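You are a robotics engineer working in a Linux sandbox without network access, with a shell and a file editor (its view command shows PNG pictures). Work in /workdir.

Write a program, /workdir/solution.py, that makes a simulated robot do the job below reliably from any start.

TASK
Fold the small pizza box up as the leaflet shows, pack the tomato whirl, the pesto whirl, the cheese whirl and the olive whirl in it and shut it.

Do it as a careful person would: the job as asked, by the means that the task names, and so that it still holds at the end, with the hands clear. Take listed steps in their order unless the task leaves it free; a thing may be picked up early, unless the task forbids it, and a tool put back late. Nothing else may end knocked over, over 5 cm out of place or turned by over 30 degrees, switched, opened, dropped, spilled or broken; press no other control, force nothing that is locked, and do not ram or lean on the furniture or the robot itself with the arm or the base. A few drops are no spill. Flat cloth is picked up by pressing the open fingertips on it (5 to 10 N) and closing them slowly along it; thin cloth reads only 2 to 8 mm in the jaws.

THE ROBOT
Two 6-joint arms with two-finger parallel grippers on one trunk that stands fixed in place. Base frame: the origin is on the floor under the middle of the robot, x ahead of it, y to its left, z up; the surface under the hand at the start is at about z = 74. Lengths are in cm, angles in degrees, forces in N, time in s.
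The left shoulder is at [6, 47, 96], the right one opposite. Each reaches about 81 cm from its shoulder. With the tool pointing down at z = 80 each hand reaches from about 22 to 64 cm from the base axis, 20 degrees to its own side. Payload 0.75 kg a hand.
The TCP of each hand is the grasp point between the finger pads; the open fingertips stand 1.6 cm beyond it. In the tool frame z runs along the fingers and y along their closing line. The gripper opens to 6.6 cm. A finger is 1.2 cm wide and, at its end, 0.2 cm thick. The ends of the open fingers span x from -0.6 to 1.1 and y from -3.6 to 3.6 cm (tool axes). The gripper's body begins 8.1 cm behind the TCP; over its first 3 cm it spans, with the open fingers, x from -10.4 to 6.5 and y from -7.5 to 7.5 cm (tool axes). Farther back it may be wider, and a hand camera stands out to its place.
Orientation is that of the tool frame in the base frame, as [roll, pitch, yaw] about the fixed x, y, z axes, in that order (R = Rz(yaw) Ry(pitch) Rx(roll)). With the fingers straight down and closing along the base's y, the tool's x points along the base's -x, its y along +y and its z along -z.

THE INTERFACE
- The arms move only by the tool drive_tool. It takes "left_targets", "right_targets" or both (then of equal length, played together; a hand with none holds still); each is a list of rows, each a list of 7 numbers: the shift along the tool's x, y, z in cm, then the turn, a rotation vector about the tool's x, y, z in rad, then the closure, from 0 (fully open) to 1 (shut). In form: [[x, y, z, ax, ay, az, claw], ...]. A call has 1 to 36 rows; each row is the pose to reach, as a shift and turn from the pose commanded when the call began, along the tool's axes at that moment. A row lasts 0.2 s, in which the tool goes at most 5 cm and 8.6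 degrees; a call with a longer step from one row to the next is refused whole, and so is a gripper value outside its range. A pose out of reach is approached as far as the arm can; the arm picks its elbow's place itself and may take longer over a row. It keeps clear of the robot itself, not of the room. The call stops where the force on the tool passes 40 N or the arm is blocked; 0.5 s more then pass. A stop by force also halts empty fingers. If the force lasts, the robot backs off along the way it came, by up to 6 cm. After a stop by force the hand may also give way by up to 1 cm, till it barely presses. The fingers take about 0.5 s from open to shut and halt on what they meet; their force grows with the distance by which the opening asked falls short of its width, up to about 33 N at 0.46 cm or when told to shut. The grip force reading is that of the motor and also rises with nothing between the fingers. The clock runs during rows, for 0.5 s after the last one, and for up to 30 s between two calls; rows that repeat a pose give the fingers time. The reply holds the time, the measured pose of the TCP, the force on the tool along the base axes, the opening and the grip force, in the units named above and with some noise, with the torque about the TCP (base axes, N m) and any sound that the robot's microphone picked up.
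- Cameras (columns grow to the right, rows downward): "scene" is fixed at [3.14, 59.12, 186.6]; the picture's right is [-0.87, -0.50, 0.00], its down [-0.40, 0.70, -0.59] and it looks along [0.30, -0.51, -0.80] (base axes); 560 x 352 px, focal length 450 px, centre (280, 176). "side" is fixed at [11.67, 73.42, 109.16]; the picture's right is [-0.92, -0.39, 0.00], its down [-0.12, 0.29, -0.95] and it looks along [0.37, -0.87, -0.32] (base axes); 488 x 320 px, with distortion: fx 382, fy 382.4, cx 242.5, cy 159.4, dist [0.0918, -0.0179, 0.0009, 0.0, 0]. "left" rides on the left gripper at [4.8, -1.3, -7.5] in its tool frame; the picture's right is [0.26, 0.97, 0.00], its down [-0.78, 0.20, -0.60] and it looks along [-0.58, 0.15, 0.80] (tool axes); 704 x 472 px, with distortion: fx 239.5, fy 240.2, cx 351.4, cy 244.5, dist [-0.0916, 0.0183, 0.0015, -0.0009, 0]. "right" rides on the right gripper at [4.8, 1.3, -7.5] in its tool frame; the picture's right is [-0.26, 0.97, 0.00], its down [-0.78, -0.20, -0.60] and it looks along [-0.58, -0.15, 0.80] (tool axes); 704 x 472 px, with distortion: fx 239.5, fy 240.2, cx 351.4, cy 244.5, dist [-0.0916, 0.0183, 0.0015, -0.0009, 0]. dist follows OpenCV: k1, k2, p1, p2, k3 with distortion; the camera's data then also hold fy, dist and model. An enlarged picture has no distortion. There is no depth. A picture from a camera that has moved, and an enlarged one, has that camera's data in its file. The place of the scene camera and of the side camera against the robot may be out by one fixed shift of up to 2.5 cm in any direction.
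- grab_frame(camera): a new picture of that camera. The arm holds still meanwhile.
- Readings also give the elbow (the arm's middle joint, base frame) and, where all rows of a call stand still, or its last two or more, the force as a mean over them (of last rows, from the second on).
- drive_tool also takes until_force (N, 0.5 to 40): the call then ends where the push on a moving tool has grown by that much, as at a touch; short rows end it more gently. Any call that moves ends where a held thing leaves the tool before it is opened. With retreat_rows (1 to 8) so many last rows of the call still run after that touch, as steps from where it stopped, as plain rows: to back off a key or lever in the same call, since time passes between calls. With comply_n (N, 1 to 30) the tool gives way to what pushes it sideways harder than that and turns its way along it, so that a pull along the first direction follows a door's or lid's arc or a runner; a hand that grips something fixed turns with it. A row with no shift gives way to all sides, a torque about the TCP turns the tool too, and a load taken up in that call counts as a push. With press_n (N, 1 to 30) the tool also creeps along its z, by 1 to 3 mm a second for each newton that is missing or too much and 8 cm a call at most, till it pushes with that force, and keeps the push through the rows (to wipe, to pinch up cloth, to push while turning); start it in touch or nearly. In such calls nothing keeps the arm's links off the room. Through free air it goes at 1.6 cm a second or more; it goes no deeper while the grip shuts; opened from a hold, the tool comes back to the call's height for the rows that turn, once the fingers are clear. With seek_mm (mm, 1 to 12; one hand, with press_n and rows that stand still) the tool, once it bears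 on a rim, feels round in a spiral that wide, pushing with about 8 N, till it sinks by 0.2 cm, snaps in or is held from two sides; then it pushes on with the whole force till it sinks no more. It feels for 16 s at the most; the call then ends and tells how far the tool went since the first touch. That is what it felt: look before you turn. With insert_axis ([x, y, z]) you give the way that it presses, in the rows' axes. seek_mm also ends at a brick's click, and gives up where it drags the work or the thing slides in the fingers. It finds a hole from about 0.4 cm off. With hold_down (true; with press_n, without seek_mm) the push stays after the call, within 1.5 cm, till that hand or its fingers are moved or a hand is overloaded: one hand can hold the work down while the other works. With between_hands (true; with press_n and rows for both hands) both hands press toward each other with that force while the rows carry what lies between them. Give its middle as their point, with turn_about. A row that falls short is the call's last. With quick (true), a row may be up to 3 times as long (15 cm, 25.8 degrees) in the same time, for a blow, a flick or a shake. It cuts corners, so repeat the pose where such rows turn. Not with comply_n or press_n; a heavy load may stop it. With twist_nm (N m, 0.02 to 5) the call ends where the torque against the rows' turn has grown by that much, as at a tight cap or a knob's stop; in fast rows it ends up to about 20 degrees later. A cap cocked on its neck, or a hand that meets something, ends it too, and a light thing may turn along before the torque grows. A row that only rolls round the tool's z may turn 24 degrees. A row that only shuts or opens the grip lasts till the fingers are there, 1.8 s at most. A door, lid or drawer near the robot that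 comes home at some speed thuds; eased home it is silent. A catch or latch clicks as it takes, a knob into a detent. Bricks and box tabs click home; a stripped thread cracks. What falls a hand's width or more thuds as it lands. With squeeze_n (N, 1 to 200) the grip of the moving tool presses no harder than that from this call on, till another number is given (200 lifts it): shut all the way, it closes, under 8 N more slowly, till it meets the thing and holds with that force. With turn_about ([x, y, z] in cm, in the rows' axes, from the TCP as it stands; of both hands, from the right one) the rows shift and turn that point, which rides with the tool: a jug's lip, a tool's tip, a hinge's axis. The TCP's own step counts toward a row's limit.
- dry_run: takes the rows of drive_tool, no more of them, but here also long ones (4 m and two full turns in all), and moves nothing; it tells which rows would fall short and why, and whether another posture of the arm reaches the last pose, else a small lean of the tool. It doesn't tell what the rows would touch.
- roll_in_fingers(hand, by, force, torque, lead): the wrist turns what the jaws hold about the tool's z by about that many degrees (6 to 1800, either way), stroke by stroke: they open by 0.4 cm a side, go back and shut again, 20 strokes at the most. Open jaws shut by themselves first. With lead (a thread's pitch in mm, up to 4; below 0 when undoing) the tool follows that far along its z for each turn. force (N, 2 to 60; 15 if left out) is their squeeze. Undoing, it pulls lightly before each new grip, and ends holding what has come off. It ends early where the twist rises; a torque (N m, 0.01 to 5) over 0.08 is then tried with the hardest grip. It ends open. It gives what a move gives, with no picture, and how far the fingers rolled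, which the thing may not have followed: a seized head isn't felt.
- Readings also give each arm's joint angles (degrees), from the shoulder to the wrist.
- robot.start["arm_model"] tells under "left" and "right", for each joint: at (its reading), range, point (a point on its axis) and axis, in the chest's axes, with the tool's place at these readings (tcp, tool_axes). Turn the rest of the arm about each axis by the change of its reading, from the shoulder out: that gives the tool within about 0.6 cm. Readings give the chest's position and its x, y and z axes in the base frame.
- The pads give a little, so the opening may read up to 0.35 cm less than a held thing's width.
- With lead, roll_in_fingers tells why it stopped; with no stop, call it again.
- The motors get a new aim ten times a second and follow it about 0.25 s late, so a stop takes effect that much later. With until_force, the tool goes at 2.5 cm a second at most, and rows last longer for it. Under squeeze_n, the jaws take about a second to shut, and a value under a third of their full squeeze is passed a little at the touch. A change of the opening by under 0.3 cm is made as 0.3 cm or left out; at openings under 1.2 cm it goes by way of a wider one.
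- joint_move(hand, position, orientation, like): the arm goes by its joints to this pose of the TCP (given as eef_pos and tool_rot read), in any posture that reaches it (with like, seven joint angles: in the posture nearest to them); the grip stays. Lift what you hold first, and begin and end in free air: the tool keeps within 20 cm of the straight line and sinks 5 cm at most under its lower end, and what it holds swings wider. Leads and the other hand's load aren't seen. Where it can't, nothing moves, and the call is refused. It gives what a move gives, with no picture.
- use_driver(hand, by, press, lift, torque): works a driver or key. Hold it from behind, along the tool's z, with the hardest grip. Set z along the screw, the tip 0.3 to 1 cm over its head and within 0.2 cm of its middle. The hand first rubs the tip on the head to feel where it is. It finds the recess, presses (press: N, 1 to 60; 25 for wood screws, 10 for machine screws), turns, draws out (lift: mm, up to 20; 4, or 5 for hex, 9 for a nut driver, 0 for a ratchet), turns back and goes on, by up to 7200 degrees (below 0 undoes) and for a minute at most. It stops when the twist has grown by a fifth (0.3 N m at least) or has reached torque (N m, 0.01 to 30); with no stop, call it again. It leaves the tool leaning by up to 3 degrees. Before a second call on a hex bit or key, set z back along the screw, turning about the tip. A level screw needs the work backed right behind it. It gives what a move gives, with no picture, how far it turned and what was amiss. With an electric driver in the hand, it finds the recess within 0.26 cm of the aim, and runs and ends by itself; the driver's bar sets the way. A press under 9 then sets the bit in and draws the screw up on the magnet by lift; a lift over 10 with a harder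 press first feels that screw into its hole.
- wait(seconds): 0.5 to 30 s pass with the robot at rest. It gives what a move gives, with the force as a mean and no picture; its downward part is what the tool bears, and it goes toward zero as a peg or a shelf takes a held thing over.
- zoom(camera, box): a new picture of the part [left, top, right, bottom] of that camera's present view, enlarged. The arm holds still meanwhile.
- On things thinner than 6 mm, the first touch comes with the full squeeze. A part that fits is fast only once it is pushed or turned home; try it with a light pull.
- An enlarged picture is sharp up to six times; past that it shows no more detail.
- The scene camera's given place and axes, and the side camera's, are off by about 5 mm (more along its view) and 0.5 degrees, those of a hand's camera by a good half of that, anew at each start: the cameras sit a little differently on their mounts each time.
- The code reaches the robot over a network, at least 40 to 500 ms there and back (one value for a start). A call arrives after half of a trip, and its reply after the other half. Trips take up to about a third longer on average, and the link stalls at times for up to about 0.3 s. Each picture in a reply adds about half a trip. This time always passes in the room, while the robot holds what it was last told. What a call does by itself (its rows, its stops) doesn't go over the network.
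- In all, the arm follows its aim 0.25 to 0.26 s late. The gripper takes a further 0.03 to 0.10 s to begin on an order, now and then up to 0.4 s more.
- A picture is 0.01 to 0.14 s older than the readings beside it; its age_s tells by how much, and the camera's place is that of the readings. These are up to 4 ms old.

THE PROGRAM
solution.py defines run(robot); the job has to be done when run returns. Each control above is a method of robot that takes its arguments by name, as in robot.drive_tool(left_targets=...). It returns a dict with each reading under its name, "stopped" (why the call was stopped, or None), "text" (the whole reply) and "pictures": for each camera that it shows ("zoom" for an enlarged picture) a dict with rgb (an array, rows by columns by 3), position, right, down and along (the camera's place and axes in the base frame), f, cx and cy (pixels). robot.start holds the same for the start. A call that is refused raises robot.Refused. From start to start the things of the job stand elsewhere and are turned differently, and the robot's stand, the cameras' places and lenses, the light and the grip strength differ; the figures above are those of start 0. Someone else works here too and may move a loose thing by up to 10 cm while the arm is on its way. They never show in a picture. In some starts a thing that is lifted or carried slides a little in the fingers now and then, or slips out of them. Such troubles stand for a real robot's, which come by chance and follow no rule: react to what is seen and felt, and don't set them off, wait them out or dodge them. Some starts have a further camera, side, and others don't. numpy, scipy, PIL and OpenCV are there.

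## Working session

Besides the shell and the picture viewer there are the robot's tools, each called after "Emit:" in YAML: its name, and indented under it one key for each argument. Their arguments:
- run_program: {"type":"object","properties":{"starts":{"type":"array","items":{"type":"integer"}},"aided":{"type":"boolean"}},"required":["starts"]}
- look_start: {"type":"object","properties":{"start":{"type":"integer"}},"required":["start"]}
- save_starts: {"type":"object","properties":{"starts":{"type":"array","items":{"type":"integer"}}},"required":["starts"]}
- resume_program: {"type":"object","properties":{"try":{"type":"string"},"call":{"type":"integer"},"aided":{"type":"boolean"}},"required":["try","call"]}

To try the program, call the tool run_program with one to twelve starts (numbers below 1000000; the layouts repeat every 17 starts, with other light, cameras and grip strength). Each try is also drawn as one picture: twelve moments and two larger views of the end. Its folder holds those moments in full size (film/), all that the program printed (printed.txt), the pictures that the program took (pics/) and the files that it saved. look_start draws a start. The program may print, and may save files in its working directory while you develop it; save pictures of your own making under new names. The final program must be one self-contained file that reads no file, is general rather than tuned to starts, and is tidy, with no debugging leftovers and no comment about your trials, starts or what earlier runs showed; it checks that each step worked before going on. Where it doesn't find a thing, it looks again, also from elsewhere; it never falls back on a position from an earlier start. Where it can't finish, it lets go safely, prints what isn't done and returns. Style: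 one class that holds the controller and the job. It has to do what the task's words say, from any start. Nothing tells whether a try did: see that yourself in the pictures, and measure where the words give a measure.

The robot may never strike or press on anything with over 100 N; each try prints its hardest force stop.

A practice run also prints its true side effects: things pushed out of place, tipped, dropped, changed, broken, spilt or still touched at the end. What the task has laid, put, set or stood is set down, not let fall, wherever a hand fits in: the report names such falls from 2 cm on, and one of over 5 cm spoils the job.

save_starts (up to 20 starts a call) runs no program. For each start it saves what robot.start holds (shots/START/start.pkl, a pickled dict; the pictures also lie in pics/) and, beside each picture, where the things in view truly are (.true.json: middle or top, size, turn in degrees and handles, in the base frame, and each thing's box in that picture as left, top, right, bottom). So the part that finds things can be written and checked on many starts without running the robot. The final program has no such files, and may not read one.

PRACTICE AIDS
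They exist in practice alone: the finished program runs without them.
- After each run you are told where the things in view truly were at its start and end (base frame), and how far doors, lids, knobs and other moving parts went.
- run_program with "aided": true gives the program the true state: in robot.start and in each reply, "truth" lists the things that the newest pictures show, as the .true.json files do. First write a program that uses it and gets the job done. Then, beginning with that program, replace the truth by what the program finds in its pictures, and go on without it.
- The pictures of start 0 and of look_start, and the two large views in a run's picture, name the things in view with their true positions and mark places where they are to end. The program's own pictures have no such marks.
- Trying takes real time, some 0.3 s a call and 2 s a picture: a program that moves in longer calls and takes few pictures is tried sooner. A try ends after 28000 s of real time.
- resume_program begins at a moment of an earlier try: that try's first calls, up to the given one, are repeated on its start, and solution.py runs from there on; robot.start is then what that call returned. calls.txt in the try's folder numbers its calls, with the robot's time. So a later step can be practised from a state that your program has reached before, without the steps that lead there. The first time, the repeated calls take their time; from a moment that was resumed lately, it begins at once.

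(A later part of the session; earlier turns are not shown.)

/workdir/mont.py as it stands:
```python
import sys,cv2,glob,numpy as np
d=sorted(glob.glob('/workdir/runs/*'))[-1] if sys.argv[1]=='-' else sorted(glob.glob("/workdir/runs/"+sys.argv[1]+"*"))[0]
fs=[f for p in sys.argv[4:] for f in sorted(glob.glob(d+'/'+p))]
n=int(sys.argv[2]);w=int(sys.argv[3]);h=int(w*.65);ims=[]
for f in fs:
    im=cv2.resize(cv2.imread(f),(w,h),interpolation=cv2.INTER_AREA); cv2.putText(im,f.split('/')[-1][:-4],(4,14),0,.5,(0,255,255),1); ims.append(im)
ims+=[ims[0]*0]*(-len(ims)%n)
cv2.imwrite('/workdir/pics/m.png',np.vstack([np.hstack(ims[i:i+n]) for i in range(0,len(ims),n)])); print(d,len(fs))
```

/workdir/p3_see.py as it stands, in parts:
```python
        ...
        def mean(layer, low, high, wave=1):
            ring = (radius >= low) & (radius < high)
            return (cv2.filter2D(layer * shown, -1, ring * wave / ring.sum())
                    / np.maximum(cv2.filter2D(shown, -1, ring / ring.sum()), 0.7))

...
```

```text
truly, at the end (base frame, cm): small pizza box middle [35.8, 5.5, 74.1], turned 180.0 degrees; tomato whirl middle [32.8, 2.4, 75.4], turned -79.0 degrees; small pizza box inside top [35.8, 5.3, 74.3], turned 180.0 degrees; pesto whirl middle [39.1, 3.6, 75.4], turned -46.0 degrees; cheese whirl middle [33.6, 7.8, 75.4], turned 24.0 degrees; olive whirl middle [40.4, 9.1, 75.4], turned 94.0 degrees; small baking tray middle [39.1, -39.3, 74.5], turned -115.0 degrees; small pizza box wall top middle [35.8, 13.8, 79.3], turned to 85.8 degrees (shut 90.0, open 0.0); small pizza box front wall middle [35.8, 14.2, 76.7], turned to 89.5 degrees (shut 90.0, open 0.0); small pizza box inner wall middle [35.8, 13.5, 76.8], turned to 93.4 degrees (shut 90.0, open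 0.0); small pizza box right front ear middle [30.6, 13.9, 76.7], turned to 89.6 degrees (shut 90.0, open 0.0); small pizza box left front ear middle [41.1, 13.8, 76.7], turned to 89.6 degrees (shut 90.0, open 0.0); small pizza box lid flap middle [35.8, 13.0, 76.5], turned to 85.9 degrees (shut 90.0, open 0.0); small pizza box back wall middle [35.7, -3.2, 76.7], turned to 88.4 degrees (shut 90.0, open 0.0); small pizza box right back ear middle [30.4, -2.8, 76.7], turned to 89.9 degrees (shut 90.0, open 0.0); small pizza box left back ear middle [41.0, -2.9, 76.7], turned to 89.9 degrees (shut 90.0, open 0.0)
truly, parts that move: small pizza box right back ear turns from 90 (shut) to 0 (open) degrees: 0 at the start, -12.2 to 172 on the way, 89.9 at the end; small pizza box back wall turns from 90 (shut) to 0 (open) degrees: -0 at the start, -0.2 to 90.5 on the way, 88.4 at the end; small pizza box right lid wing turns from 90 (shut) to 0 (open) degrees: 0 at the start, 0 to 162.4 on the way, 88 at the end; small pizza box lid turns from 90 (shut) to 0 (open) degrees: 0 at the start, -1.1 to 94 on the way, 94 at the end; small pizza box right side turns from 90 (shut) to 0 (open) degrees: -0 at the start, -0 to 140.8 on the way, 89.6 at the end; small pizza box left back ear turns from 90 (shut) to 0 (open) degrees: 0 at the start, -16.2 to 172 on the way, 89.9 at the end; small pizza box left lid wing turns from 90 (shut) to 0 (open) degrees: 0 at the start, 0 to 170 on the way, 92.7 at the end; small pizza box lid flap turns from 90 (shut) to 0 (open) degrees: 0 at the start, 0 to 118.2 on the way, 85.9 at the end

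start 278: the program ran to its end; ended at 1760 s after 788 calls; force stops 4, the hardest at 40 N; side effects: none; picture: runs/113_start278/film.png
truly, at the start (base frame, cm): small pizza box middle [41.1, 9.7, 74.1], turned 151.0 degrees; tomato whirl middle [28.7, -32.3, 75.5], turned -98.0 degrees; small pizza box inside top [41.1, 9.5, 74.3], turned 151.0 degrees; pesto whirl middle [27.5, -40.8, 75.5], turned -28.0 degrees; cheese whirl middle [37.2, -33.5, 75.5], turned 42.0 degrees; olive whirl middle [36.0, -42.0, 75.5], turned 112.0 degrees; small pizza box lid middle [30.5, -9.5, 74.1], turned to 0.0 degrees (shut 90.0, open 0.0); small pizza box right lid wing middle [21.9, -5.1, 74.1], turned to 0.0 degrees (shut 90.0, open 0.0); small pizza box back wall middle [35.7, -0.1, 74.1], turned to -0.0 degrees (shut 90.0, open 0.0); small pizza box right back ear middle [26.4, 5.1, 74.1], turned to 0.0 degrees (shut 90.0, open 0.0); small pizza box left lid wing middle [38.8, -14.5, 74.1], turned to 0.0 degrees (shut 90.0, open 0.0); small pizza box lid flap middle [25.5, -18.4, 74.1], turned to 0.0 degrees (shut 90.0, open 0.0); small pizza box left back ear middle [45.1, -5.3, 74.1], turned to 0.0 degrees (shut 90.0, open 0.0); small baking tray middle [32.4, -37.2, 74.5], turned -98.0 degrees; small pizza box right side middle [31.8, 14.9, 74.1], turned to -0.0 degrees (shut 90.0, open 0.0); small pizza box left side middle [50.5, 4.5, 74.1], turned to -0.0 degrees (shut 90.0, open 0.0)
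truly, at the end (base frame, cm): small pizza box middle [35.5, 6.3, 74.1], turned -179.0 degrees; tomato whirl middle [33.1, 3.3, 75.4], turned -61.0 degrees; small pizza box inside top [35.5, 6.1, 74.3], turned -179.0 degrees; pesto whirl middle [39.0, 3.7, 75.4], turned -31.0 degrees; cheese whirl middle [33.6, 8.9, 75.4], turned 64.0 degrees; olive whirl middle [39.5, 10.3, 75.4], turned 111.0 degrees; small baking tray middle [32.4, -37.2, 74.5], turned -98.0 degrees; small pizza box wall top middle [35.4, 14.7, 79.3], turned to 85.2 degrees (shut 90.0, open 0.0); small pizza box front wall middle [35.4, 15.0, 76.7], turned to 89.5 degrees (shut 90.0, open 0.0); small pizza box inner wall middle [35.4, 14.3, 76.8], turned to 94.0 degrees (shut 90.0, open 0.0); small pizza box right front ear middle [30.2, 14.6, 76.7], turned to 89.6 degrees (shut 90.0, open 0.0); small pizza box left front ear middle [40.6, 14.7, 76.7], turned to 89.6 degrees (shut 90.0, open 0.0); small pizza box lid flap middle [35.4, 13.8, 76.5], turned to 85.2 degrees (shut 90.0, open 0.0); small pizza box back wall middle [35.7, -2.4, 76.7], turned to 87.7 degrees (shut 90.0, open 0.0); small pizza box right back ear middle [30.4, -2.1, 76.7], turned to 90.4 degrees (shut 90.0, open 0.0); small pizza box left back ear middle [41.0, -1.9, 76.7], turned to 90.4 degrees (shut 90.0, open 0.0)
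truly, parts that move: small pizza box lid turns from 90 (shut) to 0 (open) degrees: 0 at the start, -1 to 94.5 on the way, 94.5 at the end; small pizza box right lid wing turns from 90 (shut) to 0 (open) degrees: 0 at the start, 0 to 172 on the way, 89.5 at the end; small pizza box back wall turns from 90 (shut) to 0 (open) degrees: -0 at the start, -0.8 to 90.7 on the way, 87.7 at the end; small pizza box right back ear turns from 90 (shut) to 0 (open) degrees: 0 at the start, -9.9 to 172 on the way, 90.4 at the end; small pizza box left lid wing turns from 90 (shut) to 0 (open) degrees: 0 at the start, 0 to 171.3 on the way, 90.4 at the end; small pizza box lid flap turns from 90 (shut) to 0 (open) degrees: 0 at the start, 0 to 128 on the way, 85.2 at the end; small pizza box left back ear turns from 90 (shut) to 0 (open) degrees: 0 at the start, -13.5 to 172 on the way, 90.4 at the end; small pizza box right side turns from 90 (shut) to 0 (open) degrees: -0 at the start, -0 to 139.4 on the way, 89.6 at the end

start 279: the program ran to its end; ended at 1512 s after 727 calls; force stops 1, the hardest at 42 N; side effects: none; picture: runs/113_start279/film.png
truly, at the start (base frame, cm): small pizza box middle [41.1, 7.8, 74.1], turned -177.0 degrees; tomato whirl middle [35.7, -35.6, 75.5], turned -81.0 degrees; small pizza box inside top [41.1, 7.7, 74.3], turned -177.0 degrees; pesto whirl middle [37.1, -44.1, 75.5], turned -11.0 degrees; cheese whirl middle [44.2, -34.2, 75.5], turned 59.0 degrees; olive whirl middle [45.6, -42.7, 75.5], turned 129.0 degrees; small pizza box right back ear middle [31.0, -3.9, 74.1], turned to 0.0 degrees (shut 90.0, open 0.0); small pizza box right side middle [30.4, 7.3, 74.1], turned to -0.0 degrees (shut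 90.0, open 0.0); small pizza box right lid wing middle [32.6, -14.9, 74.1], turned to 0.0 degrees (shut 90.0, open 0.0); small pizza box back wall middle [41.7, -3.4, 74.1], turned to -0.0 degrees (shut 90.0, open 0.0); small pizza box lid middle [42.2, -14.1, 74.1], turned to 0.0 degrees (shut 90.0, open 0.0); small baking tray middle [40.7, -39.2, 74.5], turned -81.0 degrees; small pizza box right front ear middle [29.8, 18.5, 74.1], turned to -0.0 degrees (shut 90.0, open 0.0); small pizza box left back ear middle [52.4, -2.8, 74.1], turned to 0.0 degrees (shut 90.0, open 0.0); small pizza box lid flap middle [42.8, -24.3, 74.1], turned to 0.0 degrees (shut 90.0, open 0.0); small pizza box front wall middle [40.5, 19.0, 74.1], turned to -0.0 degrees (shut 90.0, open 0.0)
truly, at the end (base frame, cm): small pizza box middle [35.0, 5.9, 74.1], turned -180.0 degrees; tomato whirl middle [32.1, 2.9, 75.4], turned -55.0 degrees; small pizza box inside top [35.0, 5.7, 74.3], turned -180.0 degrees; pesto whirl middle [38.0, 3.8, 75.4], turned -16.0 degrees; cheese whirl middle [33.2, 8.5, 75.4], turned 57.0 degrees; olive whirl middle [39.9, 9.5, 75.4], turned 123.0 degrees; small pizza box wall top middle [34.9, 14.3, 79.3], turned to 84.1 degrees (shut 90.0, open 0.0); small baking tray middle [40.7, -39.2, 74.5], turned -81.0 degrees; small pizza box front wall middle [34.9, 14.6, 76.7], turned to 89.5 degrees (shut 90.0, open 0.0); small pizza box inner wall middle [34.9, 13.9, 76.8], turned to 95.0 degrees (shut 90.0, open 0.0); small pizza box right front ear middle [29.7, 14.2, 76.7], turned to 89.6 degrees (shut 90.0, open 0.0); small pizza box left front ear middle [40.2, 14.3, 76.7], turned to 89.6 degrees (shut 90.0, open 0.0); small pizza box lid flap middle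 [34.9, 13.5, 76.5], turned to 86.9 degrees (shut 90.0, open 0.0); small pizza box back wall middle [35.1, -2.8, 76.7], turned to 89.0 degrees (shut 90.0, open 0.0); small pizza box right back ear middle [29.7, -2.4, 76.7], turned to 91.7 degrees (shut 90.0, open 0.0); small pizza box left back ear middle [40.4, -2.3, 76.7], turned to 91.6 degrees (shut 90.0, open 0.0)
truly, parts that move: small pizza box right back ear turns from 90 (shut) to 0 (open) degrees: 0 at the start, -6.9 to 172 on the way, 91.7 at the end; small pizza box right side turns from 90 (shut) to 0 (open) degrees: -0 at the start, -0 to 138 on the way, 89.6 at the end; small pizza box right lid wing turns from 90 (shut) to 0 (open) degrees: 0 at the start, 0 to 164.2 on the way, 88 at the end; small pizza box back wall turns from 90 (shut) to 0 (open) degrees: -0 at the start, -0.9 to 90.6 on the way, 89 at the end; small pizza box lid turns from 90 (shut) to 0 (open) degrees: 0 at the start, -1.1 to 93.1 on the way, 93.1 at the end; small pizza box right front ear turns from 90 (shut) to 0 (open) degrees: -0 at the start, -6.9 to 148.6 on the way, 89.6 at the end; small pizza box left back ear turns from 90 (shut) to 0 (open) degrees: 0 at the start, -9.3 to 172 on the way, 91.6 at the end; small pizza box lid flap turns from 90 (shut) to 0 (open) degrees: 0 at the start, 0 to 121.5 on the way, 86.9 at the end

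start 280: the program ran to its end; ended at 1422 s after 789 calls; force stops 4, the hardest at 43 N; side effects: none; picture: runs/113_start280/film.png
truly, at the start (base frame, cm): small pizza box middle [43.1, 11.3, 74.1], turned 174.0 degrees; tomato whirl middle [32.3, -39.1, 75.5], turned -85.0 degrees; small pizza box inside top [43.1, 11.1, 74.3], turned 174.0 degrees; pesto whirl middle [33.0, -47.6, 75.5], turned -15.0 degrees; cheese whirl middle [40.8, -38.3, 75.5], turned 55.0 degrees; olive whirl middle [41.5, -46.9, 75.5], turned 125.0 degrees; small pizza box right back ear middle [31.2, 1.4, 74.1], turned to 0.0 degrees (shut 90.0, open 0.0); small pizza box right lid wing middle [31.0, -9.8, 74.1], turned to 0.0 degrees (shut 90.0, open 0.0); small pizza box back wall middle [41.9, 0.1, 74.1], turned to -0.0 degrees (shut 90.0, open 0.0); small pizza box lid middle [40.7, -10.5, 74.1], turned to 0.0 degrees (shut 90.0, open 0.0); small pizza box right side middle [32.5, 12.5, 74.1], turned to -0.0 degrees (shut 90.0, open 0.0); small baking tray middle [36.9, -43.0, 74.5], turned -85.0 degrees; small pizza box lid flap middle [39.6, -20.7, 74.1], turned to 0.0 degrees (shut 90.0, open 0.0); small pizza box left lid wing middle [50.3, -11.9, 74.1], turned to 0.0 degrees (shut 90.0, open 0.0); small pizza box left back ear middle [52.5, -1.0, 74.1], turned to 0.0 degrees (shut 90.0, open 0.0); small pizza box right front ear middle [33.7, 23.7, 74.1], turned to -0.0 degrees (shut 90.0, open 0.0)
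truly, at the end (base frame, cm): small pizza box middle [34.1, 7.3, 74.1], turned -179.0 degrees; tomato whirl middle [32.2, 4.7, 75.4], turned -87.0 degrees; small pizza box inside top [34.1, 7.1, 74.3], turned -179.0 degrees; pesto whirl middle [38.2, 4.9, 75.4], turned -13.0 degrees; cheese whirl middle [31.9, 10.6, 75.4], turned 5.0 degrees; olive whirl middle [39.0, 11.2, 75.4], turned 124.0 degrees; small pizza box wall top middle [33.9, 15.6, 79.3], turned to 85.4 degrees (shut 90.0, open 0.0); small pizza box front wall middle [33.8, 16.0, 76.7], turned to 89.5 degrees (shut 90.0, open 0.0); small pizza box inner wall middle [33.9, 15.3, 76.8], turned to 93.8 degrees (shut 90.0, open 0.0); small pizza box left front ear middle [39.1, 15.8, 76.7], turned to 89.6 degrees (shut 90.0, open 0.0); small pizza box right front ear middle [28.6, 15.5, 76.7], turned to 89.6 degrees (shut 90.0, open 0.0); small pizza box lid flap middle [33.9, 14.8, 76.5], turned to 85.7 degrees (shut 90.0, open 0.0); small baking tray middle [36.9, -43.0, 74.5], turned -85.0 degrees; small pizza box back wall middle [34.3, -1.4, 76.7], turned to 88.1 degrees (shut 90.0, open 0.0); small pizza box lid middle [34.1, 6.6, 78.9], turned to 94.2 degrees (shut 90.0, open 0.0); small pizza box right back ear middle [29.0, -1.2, 76.7], turned to 89.9 degrees (shut 90.0, open 0.0)
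truly, parts that move: small pizza box right back ear turns from 90 (shut) to 0 (open) degrees: 0 at the start, -2.5 to 172 on the way, 89.9 at the end; small pizza box right lid wing turns from 90 (shut) to 0 (open) degrees: 0 at the start, 0 to 167.1 on the way, 88.9 at the end; small pizza box back wall turns from 90 (shut) to 0 (open) degrees: -0 at the start, -0.8 to 90.5 on the way, 88.1 at the end; small pizza box lid turns from 90 (shut) to 0 (open) degrees: 0 at the start, -1.2 to 94.2 on the way, 94.2 at the end; small pizza box right side turns from 90 (shut) to 0 (open) degrees: -0 at the start, -0 to 136 on the way, 89.6 at the end; small pizza box lid flap turns from 90 (shut) to 0 (open) degrees: 0 at the start, 0 to 121.1 on the way, 85.7 at the end; small pizza box left lid wing turns from 90 (shut) to 0 (open) degrees: 0 at the start, 0 to 172 on the way, 88.8 at the end; small pizza box left back ear turns from 90 (shut) to 0 (open) degrees: 0 at the start, -18.2 to 172 on the way, 89.9 at the end
```

```bash
cd /workdir && cp old/sol_108.py solution.py; for r in runs/113_start*; do echo "## ${r##*start}"; sed -n '/== 9 /,/== 10 /p' $r/log.txt | grep -E "^(PUT|PICK|PACKED|Trying)|STOP" | awk '/^PACKED \[\]/{next} {print}' | tail -n +6 | cut -c1-215 | sed 's/, /,/g; s/depth 1.6//' ; done | head -150
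```

```text
## 261
PICK [ 7.5 45.3] turn -160 lean 10 True
PUT 1 lean 10 depth 1.1 FAULT (-1.3,0)
PACKED [[2.6,2.4],[-4.3,1.7]] {'tom': [2.3,2.2,1.3],'pes': [-4.7,1.7,1.3]}
PICK [-0.9 40. ] turn -141 lean 25 True
PUT 2 lean 25   
PACKED [[1.6,-3.2],[2.6,2.5],[-4.4,1.8]] {'tom': [2.2,2.3,1.3],'pes': [-4.8,1.8,1.3],'che': [1.3,-3.5,1.3]}
PICK [ 0.6 48.7] turn -141 lean 25 True
PUT 3 lean 25  FAULT (-0.9,-0.9)
PACKED [[1.6,-3.3],[2.6,2.5],[-4.4,2.3],[-4.1,-4.6]] {'tom': [2.2,2.3,1.3],'pes': [-4.8,2.2,1.3],'che': [1.3,-3.5,1.3],'oli': [-4.6,-4.7,1.3]}
## 270
PACKED [[2.7,2.4],[-4.0,2.0]] {'tom': [2.3,2.4,1.3],'pes': [-4.5,1.9,1.3]}
PICK [-27.9  18.1] turn -133 lean 30 True
PUT 2 lean 30   
PACKED [[2.6,2.5],[1.8,-3.6],[-4.0,2.0]] {'tom': [2.3,2.3,1.3],'pes': [-4.5,2.0,1.3],'che': [1.7,-3.9,1.3]}
PICK [-33.2  25.2] turn -141 lean 35 True
PUT 3 lean 35  FAULT (-0.9,-0.9)
PACKED [[2.7,2.4],[1.8,-3.6],[-4.0,2.2],[-4.3,-4.4]] {'tom': [2.3,2.3,1.3],'pes': [-4.5,2.1,1.3],'che': [1.7,-3.9,1.3],'oli': [-4.7,-4.8,1.3]}
## 271
PACKED [[2.4,2.8],[-4.0,2.2]] {'tom': [2.2,2.6,1.3],'pes': [-4.3,2.2,1.3]}
PICK [-4.3 41.3] turn -130 lean 20 True
PUT 2 lean 20   
PACKED [[1.7,-3.5],[2.4,2.8],[-4.1,2.2]] {'tom': [2.1,2.7,1.3],'pes': [-4.4,2.2,1.3],'che': [1.7,-3.7,1.3]}
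PICK [-7.  49.6] turn -129 lean 25 True
PUT 3 lean 25  FAULT (-0.9,-0.9)
PACKED [[1.8,-3.4],[2.4,2.8],[-4.2,2.3],[-4.6,-4.0]] {'tom': [2.1,2.7,1.3],'pes': [-4.4,2.2,1.3],'che': [1.7,-3.7,1.3],'oli': [-4.8,-4.3,1.3]}
## 272
PACKED [[2.4,2.6],[-3.8,2.4]] {'tom': [2.1,2.5,1.3],'pes': [-4.3,2.4,1.3]}
PICK [-18.3  36.1] turn -131 lean 20 True
PUT 2 lean 20   
PACKED [[2.0,-3.1],[2.5,2.8],[-4.0,2.5]] {'tom': [2.0,2.6,1.3],'pes': [-4.4,2.4,1.3],'che': [1.8,-3.5,1.3]}
PICK [-20.7  44.9] turn -141 lean 25 True
PUT 3 lean 25  FAULT (-0.9,-0.9)
PACKED [[2.1,-2.9],[2.5,2.8],[-3.8,2.7]] {'tom': [2.1,2.7,1.3],'pes': [-4.3,2.7,1.3],'che': [1.9,-3.2,1.3],'oli': [-5.9,-5.3,2.7]}
Trying to pack the whirls: no whirl is to be seen.
PACKED [[2.2,-2.9],[2.5,2.8],[-3.8,2.7]] {'tom': [2.1,2.7,1.3],'pes': [-4.3,2.7,1.3],'che': [1.9,-3.2,1.3],'oli': [-5.9,-5.3,2.7]}
Trying to pack the whirls: no whirl is to be seen.
PACKED [[2.3,-2.9],[-3.8,2.7],[2.5,2.8]] {'tom': [2.1,2.7,1.3],'pes': [-4.3,2.7,1.3],'che': [1.9,-3.2,1.3],'oli': [-5.9,-5.3,2.7]}
Trying to pack the whirls: no whirl is to be seen.
PACKED [[2.3,-2.8],[-3.8,2.7],[2.6,2.8],[-6.9,-5.9]] {'tom': [2.1,2.7,1.3],'pes': [-4.3,2.7,1.3],'che': [1.9,-3.2,1.3],'oli': [-5.9,-5.3,2.7]}
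PICK [-6.9 -5.9] turn -108 lean 40 False
PACKED [[2.3,-2.8],[2.5,2.8],[-3.8,2.7]] {'tom': [2.2,2.7,1.3],'pes': [-4.3,2.7,1.3],'che': [2.0,-3.2,1.3],'oli': [-5.9,-5.3,2.7]}
Trying to pack the whirls: no whirl is to be seen.
PACKED [[2.3,-2.8],[2.6,2.8],[-3.7,2.7],[-6.9,-5.7]] {'tom': [2.2,2.7,1.3],'pes': [-4.3,2.7,1.3],'che': [2.0,-3.2,1.3],'oli': [-5.9,-5.3,2.7]}
PICK [-6.9 -5.7] turn -107 lean 40 False
PACKED [[2.3,-2.8],[2.6,2.8],[-3.7,2.7],[-7.0,-5.9]] {'tom': [2.2,2.7,1.3],'pes': [-4.3,2.7,1.3],'che': [2.0,-3.2,1.3],'oli': [-5.9,-5.3,2.7]}
PICK [-7.  -5.9] turn -107 lean 40 False
PACKED [[2.3,-2.8],[2.6,2.8],[-3.7,2.7],[-6.9,-5.9]] {'tom': [2.2,2.7,1.3],'pes': [-4.3,2.6,1.3],'che': [2.0,-3.2,1.3],'oli': [-5.8,-5.4,2.7]}
PICK [-6.9 -5.9] turn -137 lean 45 False
PACKED [[2.3,-2.8],[2.6,2.8],[-3.7,2.7],[-6.9,-5.8]] {'tom': [2.2,2.7,1.3],'pes': [-4.3,2.6,1.3],'che': [2.0,-3.2,1.3],'oli': [-5.8,-5.4,2.7]}
PICK [-6.9 -5.8] turn -137 lean 45 False
PACKED [[2.3,-2.8],[2.6,2.8],[-3.7,2.7]] {'tom': [2.2,2.7,1.3],'pes': [-4.3,2.6,1.3],'che': [2.0,-3.2,1.3],'oli': [-5.8,-5.4,2.7]}
Trying to pack the whirls: no whirl is to be seen.
PACKED [[2.3,-2.8],[-3.7,2.6],[2.6,2.8],[-6.8,-5.8]] {'tom': [2.2,2.7,1.3],'pes': [-4.3,2.6,1.3],'che': [2.0,-3.2,1.3],'oli': [-5.8,-5.4,2.7]}
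PICK [-6.8 -5.8] turn -137 lean 45 False
PACKED [[2.3,-2.8],[2.6,2.8],[-3.7,2.6]] {'tom': [2.2,2.7,1.3],'pes': [-4.3,2.6,1.3],'che': [2.0,-3.2,1.3],'oli': [-5.8,-5.4,2.7]}
Trying to pack the whirls: no whirl is to be seen.
## 273
PACKED [[-2.5,2.7],[3.6,2.6]] {'tom': [3.3,2.7,1.3],'pes': [-2.7,2.8,1.3]}
PICK [-20.7  36.2] turn -130 lean 25 True
PUT 2 lean 25  FAULT (0,1.1)
PACKED [[2.1,-2.2],[-2.6,2.8],[3.5,2.8]] {'tom': [3.2,2.8,1.3],'pes': [-2.8,2.9,1.3],'che': [1.9,-2.2,1.3]}
PICK [-20.1  45. ] turn -139 lean 30 True
PUT 3 lean 30  FAULT (-1.1,0)
PACKED [[2.2,-2.1],[-2.5,2.9],[3.5,2.8],[-4.7,-3.2]] {'tom': [3.3,2.7,1.3],'pes': [-2.7,2.8,1.3],'che': [2.0,-2.3,1.3],'oli': [-5.0,-3.4,1.3]}
## 274
PACKED [[-3.2,2.0],[2.8,2.6]] {'tom': [2.5,2.5,1.3],'pes': [-3.4,1.9,1.3]}
PICK [-12.7  41.8] turn -135 lean 25 True
PUT 2 lean 25  FAULT (0,1.1)
PACKED [[2.8,3.0],[1.8,-2.2],[-3.3,2.3]] {'tom': [2.5,2.9,1.3],'pes': [-3.6,2.1,1.3],'che': [1.6,-2.3,1.3]}
PICK [-8.2 49.6] turn -129 lean 35 True
PUT 3 lean 35  FAULT (-1.1,0)
PACKED [[1.8,-2.2],[2.8,3.0],[-3.3,2.3],[-4.8,-3.3]] {'tom': [2.5,2.9,1.3],'pes': [-3.6,2.1,1.3],'che': [1.6,-2.3,1.3],'oli': [-5.1,-3.5,1.3]}
PICK [-4.8 -3.3] turn -138 lean 35 True
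PUT 3 lean 35   
PACKED [[1.7,-2.2],[-3.3,2.5],[2.8,3.0],[-3.8,-3.5]] {'tom': [2.5,2.9,1.3],'pes': [-3.5,2.4,1.3],'che': [1.6,-2.3,1.3],'oli': [-4.1,-3.7,1.3]}
## 275
PACKED [[2.6,2.3],[-3.9,2.5]] {'tom': [2.2,2.2,1.3],'pes': [-4.3,2.4,1.3]}
   668 pick r STOP at -19.9,36.9,5.1 e 0.0,0.0,0.0 w3.5/0.0 g0 F3,1,1 | 
PICK [-19.4  36.2] turn -128 lean 20 False
PACKED [[2.6,2.3],[-3.9,2.4]] {'tom': [2.2,2.2,1.3],'pes': [-4.3,2.4,1.3]}
PICK [-19.2  36.9] turn -159 lean 20 True
PUT 2 lean 20 depth 1.1  
PACKED [[2.3,-3.3],[2.6,2.4],[-3.9,2.4]] {'tom': [2.2,2.2,1.3],'pes': [-4.2,2.3,1.3],'che': [2.1,-3.6,1.3]}
PICK [-19.5  45.1] turn -138 lean 30 True
PUT 3 lean 30  FAULT (-0.9,-0.9)
PACKED [[2.3,-3.3],[-3.9,2.4],[2.6,2.5],[-4.6,-4.5]] {'tom': [2.2,2.3,1.3],'pes': [-4.3,2.4,1.3],'che': [2.0,-3.5,1.3],'oli': [-5.0,-4.8,1.3]}
## 276
PACKED [[2.6,2.3],[-4.2,2.1]] {'tom': [2.3,2.2,1.3],'pes': [-4.5,2.0,1.3]}
PICK [-7.7 43.8] turn -136 lean 20 True
PUT 2 lean 20   
PACKED [[1.6,-3.5],[2.6,2.5],[-4.2,2.2]] {'tom': [2.2,2.4,1.3],'pes': [-4.6,2.1,1.3],'che': [1.5,-3.7,1.3]}
PICK [-6.9 52.9] turn -135 lean 25 True
PUT 3 lean 25  FAULT (0,-1.2)
PACKED [[1.8,-3.4],[2.5,2.5],[-4.2,2.4],[-3.6,-4.7]] {'tom': [2.2,2.5,1.3],'pes': [-4.6,2.4,1.3],'che': [1.7,-3.5,1.3],'oli': [-4.0,-4.9,1.3]}
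PICK [-3.6 -4.7] turn -120 lean 30 True
PUT 3 lean 30   
PACKED [[1.9,-2.7],[2.5,2.5],[-4.4,2.9],[-3.5,-3.6]] {'tom': [2.2,2.5,1.3],'pes': [-4.8,2.9,1.3],'che': [1.8,-2.8,1.3],'oli': [-3.8,-3.7,1.3]}
## 277
PACKED [[3.2,3.1],[-3.2,2.0]] {'tom': [2.8,3.1,1.3],'pes': [-3.5,2.0,1.3]}
PICK [-9.5 42.7] turn -135 lean 15 True
PUT 2 lean 15  FAULT (0,1.1)
PACKED [[2.3,-2.0],[3.1,3.2],[-3.2,2.0]] {'tom': [2.8,3.1,1.3],'pes': [-3.5,1.9,1.3],'che': [2.0,-2.2,1.3]}
PICK [-5.8 50.5] turn -131 lean 25 True
PUT 3 lean 25  FAULT (-1.1,0)
PACKED [[2.4,-2.0],[-3.1,2.0],[3.2,3.2],[-4.3,-3.4]] {'tom': [2.9,3.1,1.3],'pes': [-3.3,1.8,1.3],'che': [2.2,-2.3,1.3],'oli': [-4.5,-3.7,1.3]}
## 278
PACKED [[2.8,2.7],[-3.3,2.1]] {'tom': [2.4,2.6,1.3],'pes': [-3.6,2.1,1.3]}
PICK [-1.2 40.2] turn -157 lean 15 True
PUT 2 lean 15  FAULT (0,1.1)
PACKED [[1.9,-2.5],[-3.3,2.2],[2.8,3.1]] {'tom': [2.6,3.0,1.3],'pes': [-3.6,2.1,1.3],'che': [1.8,-2.7,1.3]}
PICK [ 0.4 48.6] turn -142 lean 25 False
PACKED [[1.9,-2.5],[-3.3,2.1],[2.8,3.1]] {'tom': [2.6,3.0,1.3],'pes': [-3.6,2.1,1.3],'che': [1.8,-2.7,1.3]}
PICK [ 2.9 43.1] turn -130 lean 25 True
PUT 3 lean 25  FAULT (-1.1,0)
PACKED [[2.0,-2.5],[2.8,3.1],[-3.3,2.2],[-5.0,-3.6]] {'tom': [2.5,3.0,1.3],'pes': [-3.6,2.0,1.3],'che': [1.8,-2.7,1.3],'oli': [-5.3,-3.9,1.3]}
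PICK [-5.  -3.6] turn -136 lean 25 True
PUT 3 lean 25   
PACKED [[2.1,-2.3],[2.8,3.1],[-3.2,2.8],[-3.7,-3.5]] {'tom': [2.5,2.9,1.3],'pes': [-3.5,2.6,1.3],'che': [2.0,-2.6,1.3],'oli': [-4.0,-3.9,1.3]}
## 279
PACKED [[2.9,2.9],[-2.8,2.2]] {'tom': [2.7,2.7,1.3],'pes': [-3.0,2.2,1.3]}
PICK [-9.1 40.2] turn -131 lean 15 True
PUT 2 lean 15  FAULT (0,1.1)
PACKED [[1.9,-2.3],[3.1,3.1],[-2.8,2.3]] {'tom': [2.8,3.0,1.3],'pes': [-3.1,2.2,1.3],'che': [1.7,-2.5,1.3]}
PICK [-10.3  48.6] turn -129 lean 25 True
PUT 3 lean 25  FAULT (-1.1,0)
PACKED [[2.0,-2.3],[3.2,3.1],[-2.8,2.3],[-4.5,-3.2]] {'tom': [2.9,2.9,1.3],'pes': [-3.0,2.1,1.3],'che': [1.8,-2.6,1.3],'oli': [-4.9,-3.5,1.3]}
## 280
PACKED [[2.5,2.5],[-3.6,2.4]] {'tom': [2.0,2.4,1.3],'pes': [-3.9,2.3,1.3]}
PICK [-5.6 44.6] turn -136 lean 20 True
PUT 2 lean 20  FAULT (0,-1.5)
PACKED [[1.6,-5.0],[2.3,2.6],[-3.6,2.5]] {'tom': [1.9,2.5,1.3],'pes': [-4.1,2.4,1.3],'che': [1.4,-5.2,1.3]}
PICK [ 1.6 -5. ] turn -85 lean 25 True
PUT 2 lean 25   
   684 put r STOP at 1.3,-5.0,5.1 e 0.0,0.0,0.0 w3.9/0.0 g0 F-9,-15,-0 | 
PACKED [[1.3,-4.8],[2.4,2.6],[-3.6,2.5]] {'tom': [1.9,2.5,1.3],'pes': [-4.1,2.4,1.3],'che': [1.2,-5.2,1.3]}
PICK [ 1.3 -4.8] turn -85 lean 25 True
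PUT 2 lean 25   
PACKED [[2.3,-3.0],[2.2,2.7],[-3.8,2.5]] {'tom': [1.8,2.6,1.3],'pes': [-4.1,2.5,1.3],'che': [2.0,-3.4,1.3]}
PICK [-6.4 54.3] turn -136 lean 25 True
PUT 3 lean 25  FAULT (-1.1,0)
PACKED [[2.4,-3.0],[2.3,2.7],[-3.7,2.6],[-4.5,-3.5]] {'tom': [1.9,2.6,1.3],'pes': [-4.1,2.6,1.3],'che': [2.0,-3.4,1.3],'oli': [-5.1,-3.7,1.3]}
```

```bash
cd /workdir && cat > gr.py <<'E'
import re,glob,sys,numpy as np
np.set_printoptions(suppress=True,precision=2,linewidth=200)
rows=[]
for f in sorted(glob.glob('runs/113_start*/log.txt')):
    L=open(f).read().split('== 9 ')[1].split('== 10 ')[0].split('\n'); w=None
    for i,l in enumerate(L):
        m=re.search(r'pick r at (\S+) e (\S+) w([\d.]+)/0.0',l)
        if m and float(m[1].split(',')[2])<3: w=float(m[3]); e=m[2]; z=float(m[1].split(',')[2])
        if l.startswith('PICK'): pk=l
        if 'STOP' in l: print(f[9:17],'slip after opening',w,'e',e,'z',z,'|',l[:70],'|',L[i+1][:50])
        m=re.search(r'set_down r at (\S+) e \S+ w([\d.]+)/0.0',l)
        if m: at=np.array(m[1].split(','),float); w2=float(m[2])
        if l.startswith('PUT'): k=int(l.split()[1]); lean=float(l.split()[3]); depth=float(l.split()[5]); at=None
        if l.startswith('PACKED') and w and '{}' not in l and at is not None:
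            W=np.array(list(eval(l[l.index('{'):]).values()))[:,:2]; d=W[np.linalg.norm(W-at[:2],axis=1).argmin()]-at[:2]
            rows.append([int(f[14:17]),k,lean,depth,w,w2,-(d[0]+d[1])/1.414,(d[0]-d[1])/1.414,at[2],z]); at=None
A=np.array(rows); print(len(A)); print('along mean/sd',A[:,6].mean(),A[:,6].std(),'across',A[:,7].mean(),A[:,7].std())
for k in range(4): B=A[A[:,1]==k]; print(k,B[:,2:].mean(0),B[:,6:8].std(0))
print(A[np.argsort(-A[:,6])][:12]); print(np.corrcoef(A[:,[2,4,6,8,9]].T))
E
python3 gr.py; grep -n "def find_mount" -A32 p3_see.py | head -60
```

```text
start275 slip after opening 5.0 e 0.1,0.1,-0.2 z 0.8 |    668 pick r STOP at -19.9,36.9,5.1 e 0.0,0.0,0.0 w3.5/0.0 g0 F3,1,1  | PICK [-19.4  36.2] turn -128 lean 20 False
start280 slip after opening 5.0 e -0.1,-0.1,-0.2 z 0.8 |    684 put r STOP at 1.3,-5.0,5.1 e 0.0,0.0,0.0 w3.9/0.0 g0 F-9,-15,-0 |  687 look r ok 56/126  box 35.2,6.5,180 e(0.8,-0.6
52
along mean/sd 0.36312697203786315 0.2902787688079526 across -0.05576107061255572 0.3093065381029915
0 [ 2.92  1.6   4.87  4.87  0.38 -0.04  0.92  0.77] [0.18 0.14]
1 [11.67  1.56  4.91  4.85  0.39  0.26  1.14  0.79] [0.47 0.38]
2 [21.15  1.56  5.04  5.02  0.38 -0.29  1.32  0.98] [0.24 0.19]
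3 [28.    1.6   4.91  4.58  0.31 -0.11  1.46  1.04] [0.19 0.2 ]
[[277.     1.    10.     1.6    5.     4.6    1.34  -0.21   0.7    0.8 ]
 [278.     1.    10.     1.6    4.8    4.8    0.99  -0.28   1.5    0.7 ]
 [280.     2.    20.     1.6    5.     4.9    0.85  -0.57   1.1    0.8 ]
 [274.     1.    20.     1.6    5.     4.9    0.78  -0.07   1.5    0.7 ]
 [261.     1.    10.     1.1    4.9    4.8    0.71   0.57   1.5    1.2 ]
 [278.     0.     0.     1.6    4.8    4.8    0.64  -0.21   0.9    0.8 ]
 [272.     2.    20.     1.6    5.     5.     0.64  -0.35   1.     0.9 ]
 [261.     0.     0.     1.6    4.9    4.9    0.64   0.07   0.6    0.7 ]
 [274.     0.    10.     1.6    4.8    4.8    0.64  -0.07   0.9    0.6 ]
 [276.     2.    20.     1.6    5.     5.     0.57  -0.14   1.1    0.9 ]
 [261.     2.    25.     1.6    5.     5.     0.57  -0.57   1.5    0.9 ]
 [261.     3.    25.     1.6    4.9    4.9    0.57  -0.14   1.1    1.2 ]]
[[ 1.    0.34 -0.13  0.37  0.63]
 [ 0.34  1.   -0.05  0.01  0.37]
 [-0.13 -0.05  1.   -0.03 -0.26]
 [ 0.37  0.01 -0.03  1.    0.13]
 [ 0.63  0.37 -0.26  0.13  1.  ]]
83:    def find_mount(self, view):
84-        """How the camera sits on the hand, from the outlines of the two open fingers."""
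85-        points, tangents = [], []
86-        for sign in (1, -1):
87-            corners = (FINGER + [0, view.gap / 2, 0]) * [1, sign, 1]
88-            for start, end, count in zip(corners, corners[1:], (10, 4, 10)):
89-                points += [start + (k + 1) / (count + 1) * (end - start) for k in range(count)]
90-                tangents += [sign * (end - start)] * count
91-        points, tangents = np.array(points), np.array(tangents)
92-        grey, doubt, best = np.exp(view.light), np.array([0.35, 0.35, 0.45, 0.3, 0.3, 0.3]), (-1, None)
93-        for attempt in range(8):
94-            mount = self.random.normal(0, doubt) * (attempt > 0)
95-            for reach in (20, 14, 8, 5, 3, 2):
96-                pixels = self.project(view, self.on_tool(view, mount), points)
97-                along = self.unit(self.project(view, self.on_tool(view, mount), points + 0.01 * tangents) - pixels)
98-                normal, steps = along[:, ::-1] * [-1, 1], np.arange(-reach, reach + 0.1, 0.25)
99-                profile = self.sample(grey, pixels[:, None] + steps[:, None] * normal[:, None])
100-                rise = (profile[:, 4:] - profile[:, :-4]) / (profile[:, :-4] + 20)
101-                miss, strength = steps[2:-2][rise.argmax(1)], np.clip(rise.max(1) / 0.15, 0, 1)
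102-                slope = np.array([((self.project(view, self.on_tool(view, mount + 0.01 * unit), points) - pixels)
103-                                   * normal).sum(1) * 100 for unit in np.eye(6)]).T
104-                step = np.zeros(6)
105-                for _ in range(4):
106-                    weight = strength / (1 + ((slope @ step - miss) / (0.3 * reach)) ** 2)
107-                    step = np.linalg.solve(slope.T @ (slope * weight[:, None]) + np.diag(doubt ** -2),
108-                                           slope.T @ (weight * miss) - mount / doubt ** 2)
109-                mount = mount + step
110-            best = max(best, (weight.mean(), mount), key=lambda fit: fit[0])
111-        return best
112-
113-    def edges(self, view, state, panels, reach):
114-        """Where these panels' edges should show, and how much like an edge the picture is across each."""
115-        rim, camera = self.rim, self.camera(view, state)
```

```bash
cd /workdir && sed -n '/== 9 /,/== 10 /p' runs/113_start272/log.txt | grep -n -B9 -A12 "PUT 3" | head -40 | cut -c1-150; ls runs/113_start272/w*.jpg | head -30 | xargs -n1 basename | tr '\n' ' '
```

```text
59- 716 whirls che 0.89 [ 0.4 -0.9] | tom 0.84 [ 0.1 -0.8] | pes 0.81 [ 0.1 -0.8]
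60-PACKED [[2.0, -3.1], [2.5, 2.8], [-4.0, 2.5]] {'tom': [2.0, 2.6, 1.3], 'pes': [-4.4, 2.4, 1.3], 'che': [1.8, -3.5, 1.3]}
61- 719 whirls oli 0.93 [-0.3 -0.7]
62- 721 whirls oli 0.89 [-0.4 -0.9]
63- 723 whirls oli 0.78 [-0.5 -0.9]
64-   725 pick r at -20.5,45.2,0.9 e 0.0,0.1,-0.1 w6.4/6.6 g0 F3,1,5 | 
65-   726 pick r at -20.4,45.2,0.7 e 0.2,0.1,-0.3 w4.8/0.0 g3 F2,0,4 | 
66-   727 pick r at -20.5,45.3,4.7 e 0.1,0.2,-0.5 w4.8/0.0 g3 F-3,1,-9 | 
67-PICK [-20.7  44.9] turn -141 lean 25 True
68:PUT 3 lean 25 depth 1.6 FAULT (-0.9, -0.9)
69-   728 put r at -3.8,-4.2,6.8 e 0.2,0.2,-0.7 w4.8/0.0 g3 F16,31,-5 | 
70-   729 lower_in r at -4.2,-4.2,7.6 e 0.2,0.2,0.1 w4.4/0.0 g0 F-14,-24,1 | 
71- 730 look r ok 16/50 [16, -7] box 36.2,6.0,181 e(0.6,-0.5,-0) 
72-   !! 731 ['stopped in row 1 (right hand): the held thing left the tool; the commanded pose is now the measured one']
73-   734 set_down r at -5.2,-5.4,4.7 e -0.8,-1.0,3.8 w0.0/0.0 g2 F-14,-26,22 | in=94 @=36.1,7.3,181
74-   735 set_down r at -4.3,-4.6,11.9 e 0.1,-0.2,-0.0 w6.3/6.6 g0 F7,13,-4 | @=36.5,7.5,181
75- 737 look r ok 46/104  box 36.6,6.6,180 e(0.1,-0.9,-1) rbe=97/97 lbe=93/96
76- 737 whirls che 0.87 [ 0.  -1.1] | tom 0.82 [-0.2 -1. ] | pes 0.80 [-0.3 -1. ] | oli 0.58 [ 1.5 -0.3]
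77- 739 whirls che 0.83 [-0.1 -0.9]
78- 739 whirls tom 0.71 [-0.4 -0.7]
79- 739 whirls pes 0.77 [-0.3 -0.8]
80-     raised [0.0, 0.0, 0.0] {'tom': [2.2, 1.9, 1.3], 'pes': [-4.2, 1.7, 1.3], 'che': [2.2, -4.0, 1.3], 'oli': [-5.6, -6.3, 2.7]}
w003.jpg w599.jpg w654.jpg w657.jpg w659.jpg w661.jpg w675.jpg w678.jpg w680.jpg w682.jpg w695.jpg w698.jpg w700.jpg w702.jpg w716.jpg w719.jpg w721.jpg w723.jpg w737.jpg w739.jpg w743.jpg w745.jpg w747.jpg w749.jpg w751.jpg w758.jpg w760.jpg w765.jpg w767.jpg w769.jpg 
```

```bash
cd /workdir && python3 mont.py 113_start272 3 520 w723.jpg v730.jpg w737.jpg; for f in runs/{085,086,091,096,097,100,106,107,113}_start*/log.txt; do [ -f $f ] && sed -n '/== 9 /,/== 10 /p' $f | grep -B1 -E "(pick|put|lower_in|set_down|settle|carry|place|fetch) r STOP|left the tool" | grep -v "^--" | sed "s|^|${f:5:12} |" | cut -c1-135; done
```

```text
/workdir/runs/113_start272 3
085_start10/    620 pick r at -18.0,36.7,5.0 e -0.1,0.1,-0.2 w5.0/0.0 g7 F-1,-1,-7 | 
085_start10/    !! 621 ['stopped in row 7 (right hand): the held thing left the tool; the commanded pose is now the measured one']
085_start10/    621 put r STOP at -18.0,25.6,5.1 e 0.0,0.0,0.0 w2.6/0.0 g0 F3,1,1 | 
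086_start2/l    686 pick r at -12.0,42.1,1.0 e -0.0,-0.1,0.0 w5.0/0.0 g5 F-5,-0,4 | 
086_start2/l    !! 687 ['stopped in row 2 (right hand): the held thing left the tool; the commanded pose is now the measured one']
086_start2/l    687 pick r STOP at -12.2,42.1,5.6 e 0.0,0.0,0.0 w3.1/0.0 g0 F-4,1,0 | 
086_start37/    949 pick r at -10.5,45.7,4.9 e -0.3,-0.1,-0.3 w5.0/0.0 g3 F-2,-1,-9 | 
086_start37/    !! 950 ['stopped in row 15 (right hand): the held thing left the tool; the commanded pose is now the measured one']
086_start37/    950 put r STOP at -17.7,22.9,4.9 e 0.0,0.0,0.0 w2.9/0.0 g0 F-7,-4,-1 | 
086_start40/    699 pick r at 1.0,48.9,0.8 e 0.4,0.0,-0.2 w4.1/0.0 g3 F-4,2,5 | 
086_start40/    !! 700 ['stopped in row 3 (right hand): the held thing left the tool; the commanded pose is now the measured one']
086_start40/    713 pick r at 0.2,48.2,0.8 e 0.2,-0.0,-0.2 w4.1/0.0 g4 F1,-1,2 | 
086_start40/    !! 714 ['stopped in row 4 (right hand): the held thing left the tool; the commanded pose is now the measured one']
086_start42/    988 pick r at 2.8,54.2,5.4 e -0.2,0.2,0.2 w5.0/0.0 g3 F2,0,-9 | 
086_start42/    !! 989 ['stopped in row 12 (right hand): the held thing left the tool; the commanded pose is now the measured one']
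086_start42/    989 put r STOP at -15.0,54.2,5.5 e 0.0,0.0,0.0 w2.8/0.0 g0 F-2,0,0 | 
086_start42/    1060 pick r at -7.5,53.0,0.8 e 0.0,-0.0,-0.2 w4.8/0.0 g3 F-1,-1,5 | 
086_start42/    !! 1061 ['stopped in row 2 (right hand): the held thing left the tool; the commanded pose is now the measured one']
086_start42/    1061 pick r STOP at -7.8,53.0,5.3 e 0.0,0.0,0.0 w3.3/0.0 g0 F0,-0,0 | 
091_start33/    1425 pick r at -4.8,42.1,0.8 e 0.1,0.3,-0.2 w5.0/0.0 g4 F0,-1,2 | 
091_start33/    !! 1426 ['stopped in row 2 (right hand): the held thing left the tool; the commanded pose is now the measured one']
091_start33/    1426 pick r STOP at -5.0,41.8,5.4 e 0.0,0.0,0.0 w3.1/0.0 g0 F3,1,2 | 
091_start48/    690 pick r at -1.4,54.0,0.8 e 0.2,0.0,-0.2 w4.9/0.0 g3 F-1,1,8 | 
091_start48/    !! 691 ['stopped in row 2 (right hand): the held thing left the tool; the commanded pose is now the measured one']
091_start48/    691 pick r STOP at -1.8,54.2,5.5 e 0.0,0.0,0.0 w3.1/0.0 g0 F-3,1,1 | 
097_start114    694 pick r at -1.3,37.2,5.3 e 0.0,-0.1,0.1 w4.7/0.0 g0 F-3,-1,-8 | 
097_start114    !! 695 ['stopped in row 1 (right hand): the held thing left the tool; the commanded pose is now the measured one']
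097_start114    695 put r STOP at -1.3,37.2,5.3 e 0.0,0.0,0.0 w3.2/0.0 g0 F-3,-1,0 | 
100_start118    704 pick r at 0.1,52.9,5.3 e -0.2,-0.0,0.1 w5.0/0.0 g0 F-3,-0,-10 | 
100_start118    !! 705 ['stopped in row 1 (right hand): the held thing left the tool; the commanded pose is now the measured one']
100_start118    705 put r STOP at 0.1,53.0,5.5 e 0.0,0.0,0.0 w2.6/0.0 g0 F-3,0,-2 | 
100_start126    657 pick r at -11.1,48.9,1.0 e 0.3,-0.1,-0.0 w4.9/0.0 g4 F-1,-1,6 | 
100_start126    !! 658 ['stopped in row 2 (right hand): the held thing left the tool; the commanded pose is now the measured one']
100_start126    658 pick r STOP at -11.6,48.8,5.4 e 0.0,0.0,0.0 w3.4/0.0 g0 F0,1,1 | 
106_start232    691 pick r at 5.6,39.7,5.2 e -0.0,-0.2,-0.0 w4.8/0.0 g3 F-2,0,-11 | 
106_start232    !! 692 ['stopped in row 19 (right hand): the held thing left the tool; the commanded pose is now the measured one']
106_start232    692 put r STOP at -16.6,35.3,5.2 e 0.0,0.0,0.0 w2.3/0.0 g0 F-0,0,0 | 
113_start261    619 pick r at 9.3,47.6,0.9 e 0.1,0.1,-0.1 w6.4/6.6 g0 F3,-2,2 | 
113_start261    !! 620 ['stopped in row 6 (right hand): the held thing left the tool; the commanded pose is now the measured one']
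113_start272  730 look r ok 16/50 [16, -7] box 36.2,6.0,181 e(0.6,-0.5,-0) 
113_start272    !! 731 ['stopped in row 1 (right hand): the held thing left the tool; the commanded pose is now the measured one']
113_start275    667 pick r at -19.5,36.8,0.8 e 0.1,0.1,-0.2 w5.0/0.0 g4 F-11,-2,4 | 
113_start275    !! 668 ['stopped in row 2 (right hand): the held thing left the tool; the commanded pose is now the measured one']
113_start275    668 pick r STOP at -19.9,36.9,5.1 e 0.0,0.0,0.0 w3.5/0.0 g0 F3,1,1 | 
113_start280 PUT 2 lean 25 depth 1.6  
113_start280    !! 684 ['stopped in row 2 (right hand): the held thing left the tool; the commanded pose is now the measured one']
113_start280    684 put r STOP at 1.3,-5.0,5.1 e 0.0,0.0,0.0 w3.9/0.0 g0 F-9,-15,-0 | 
```

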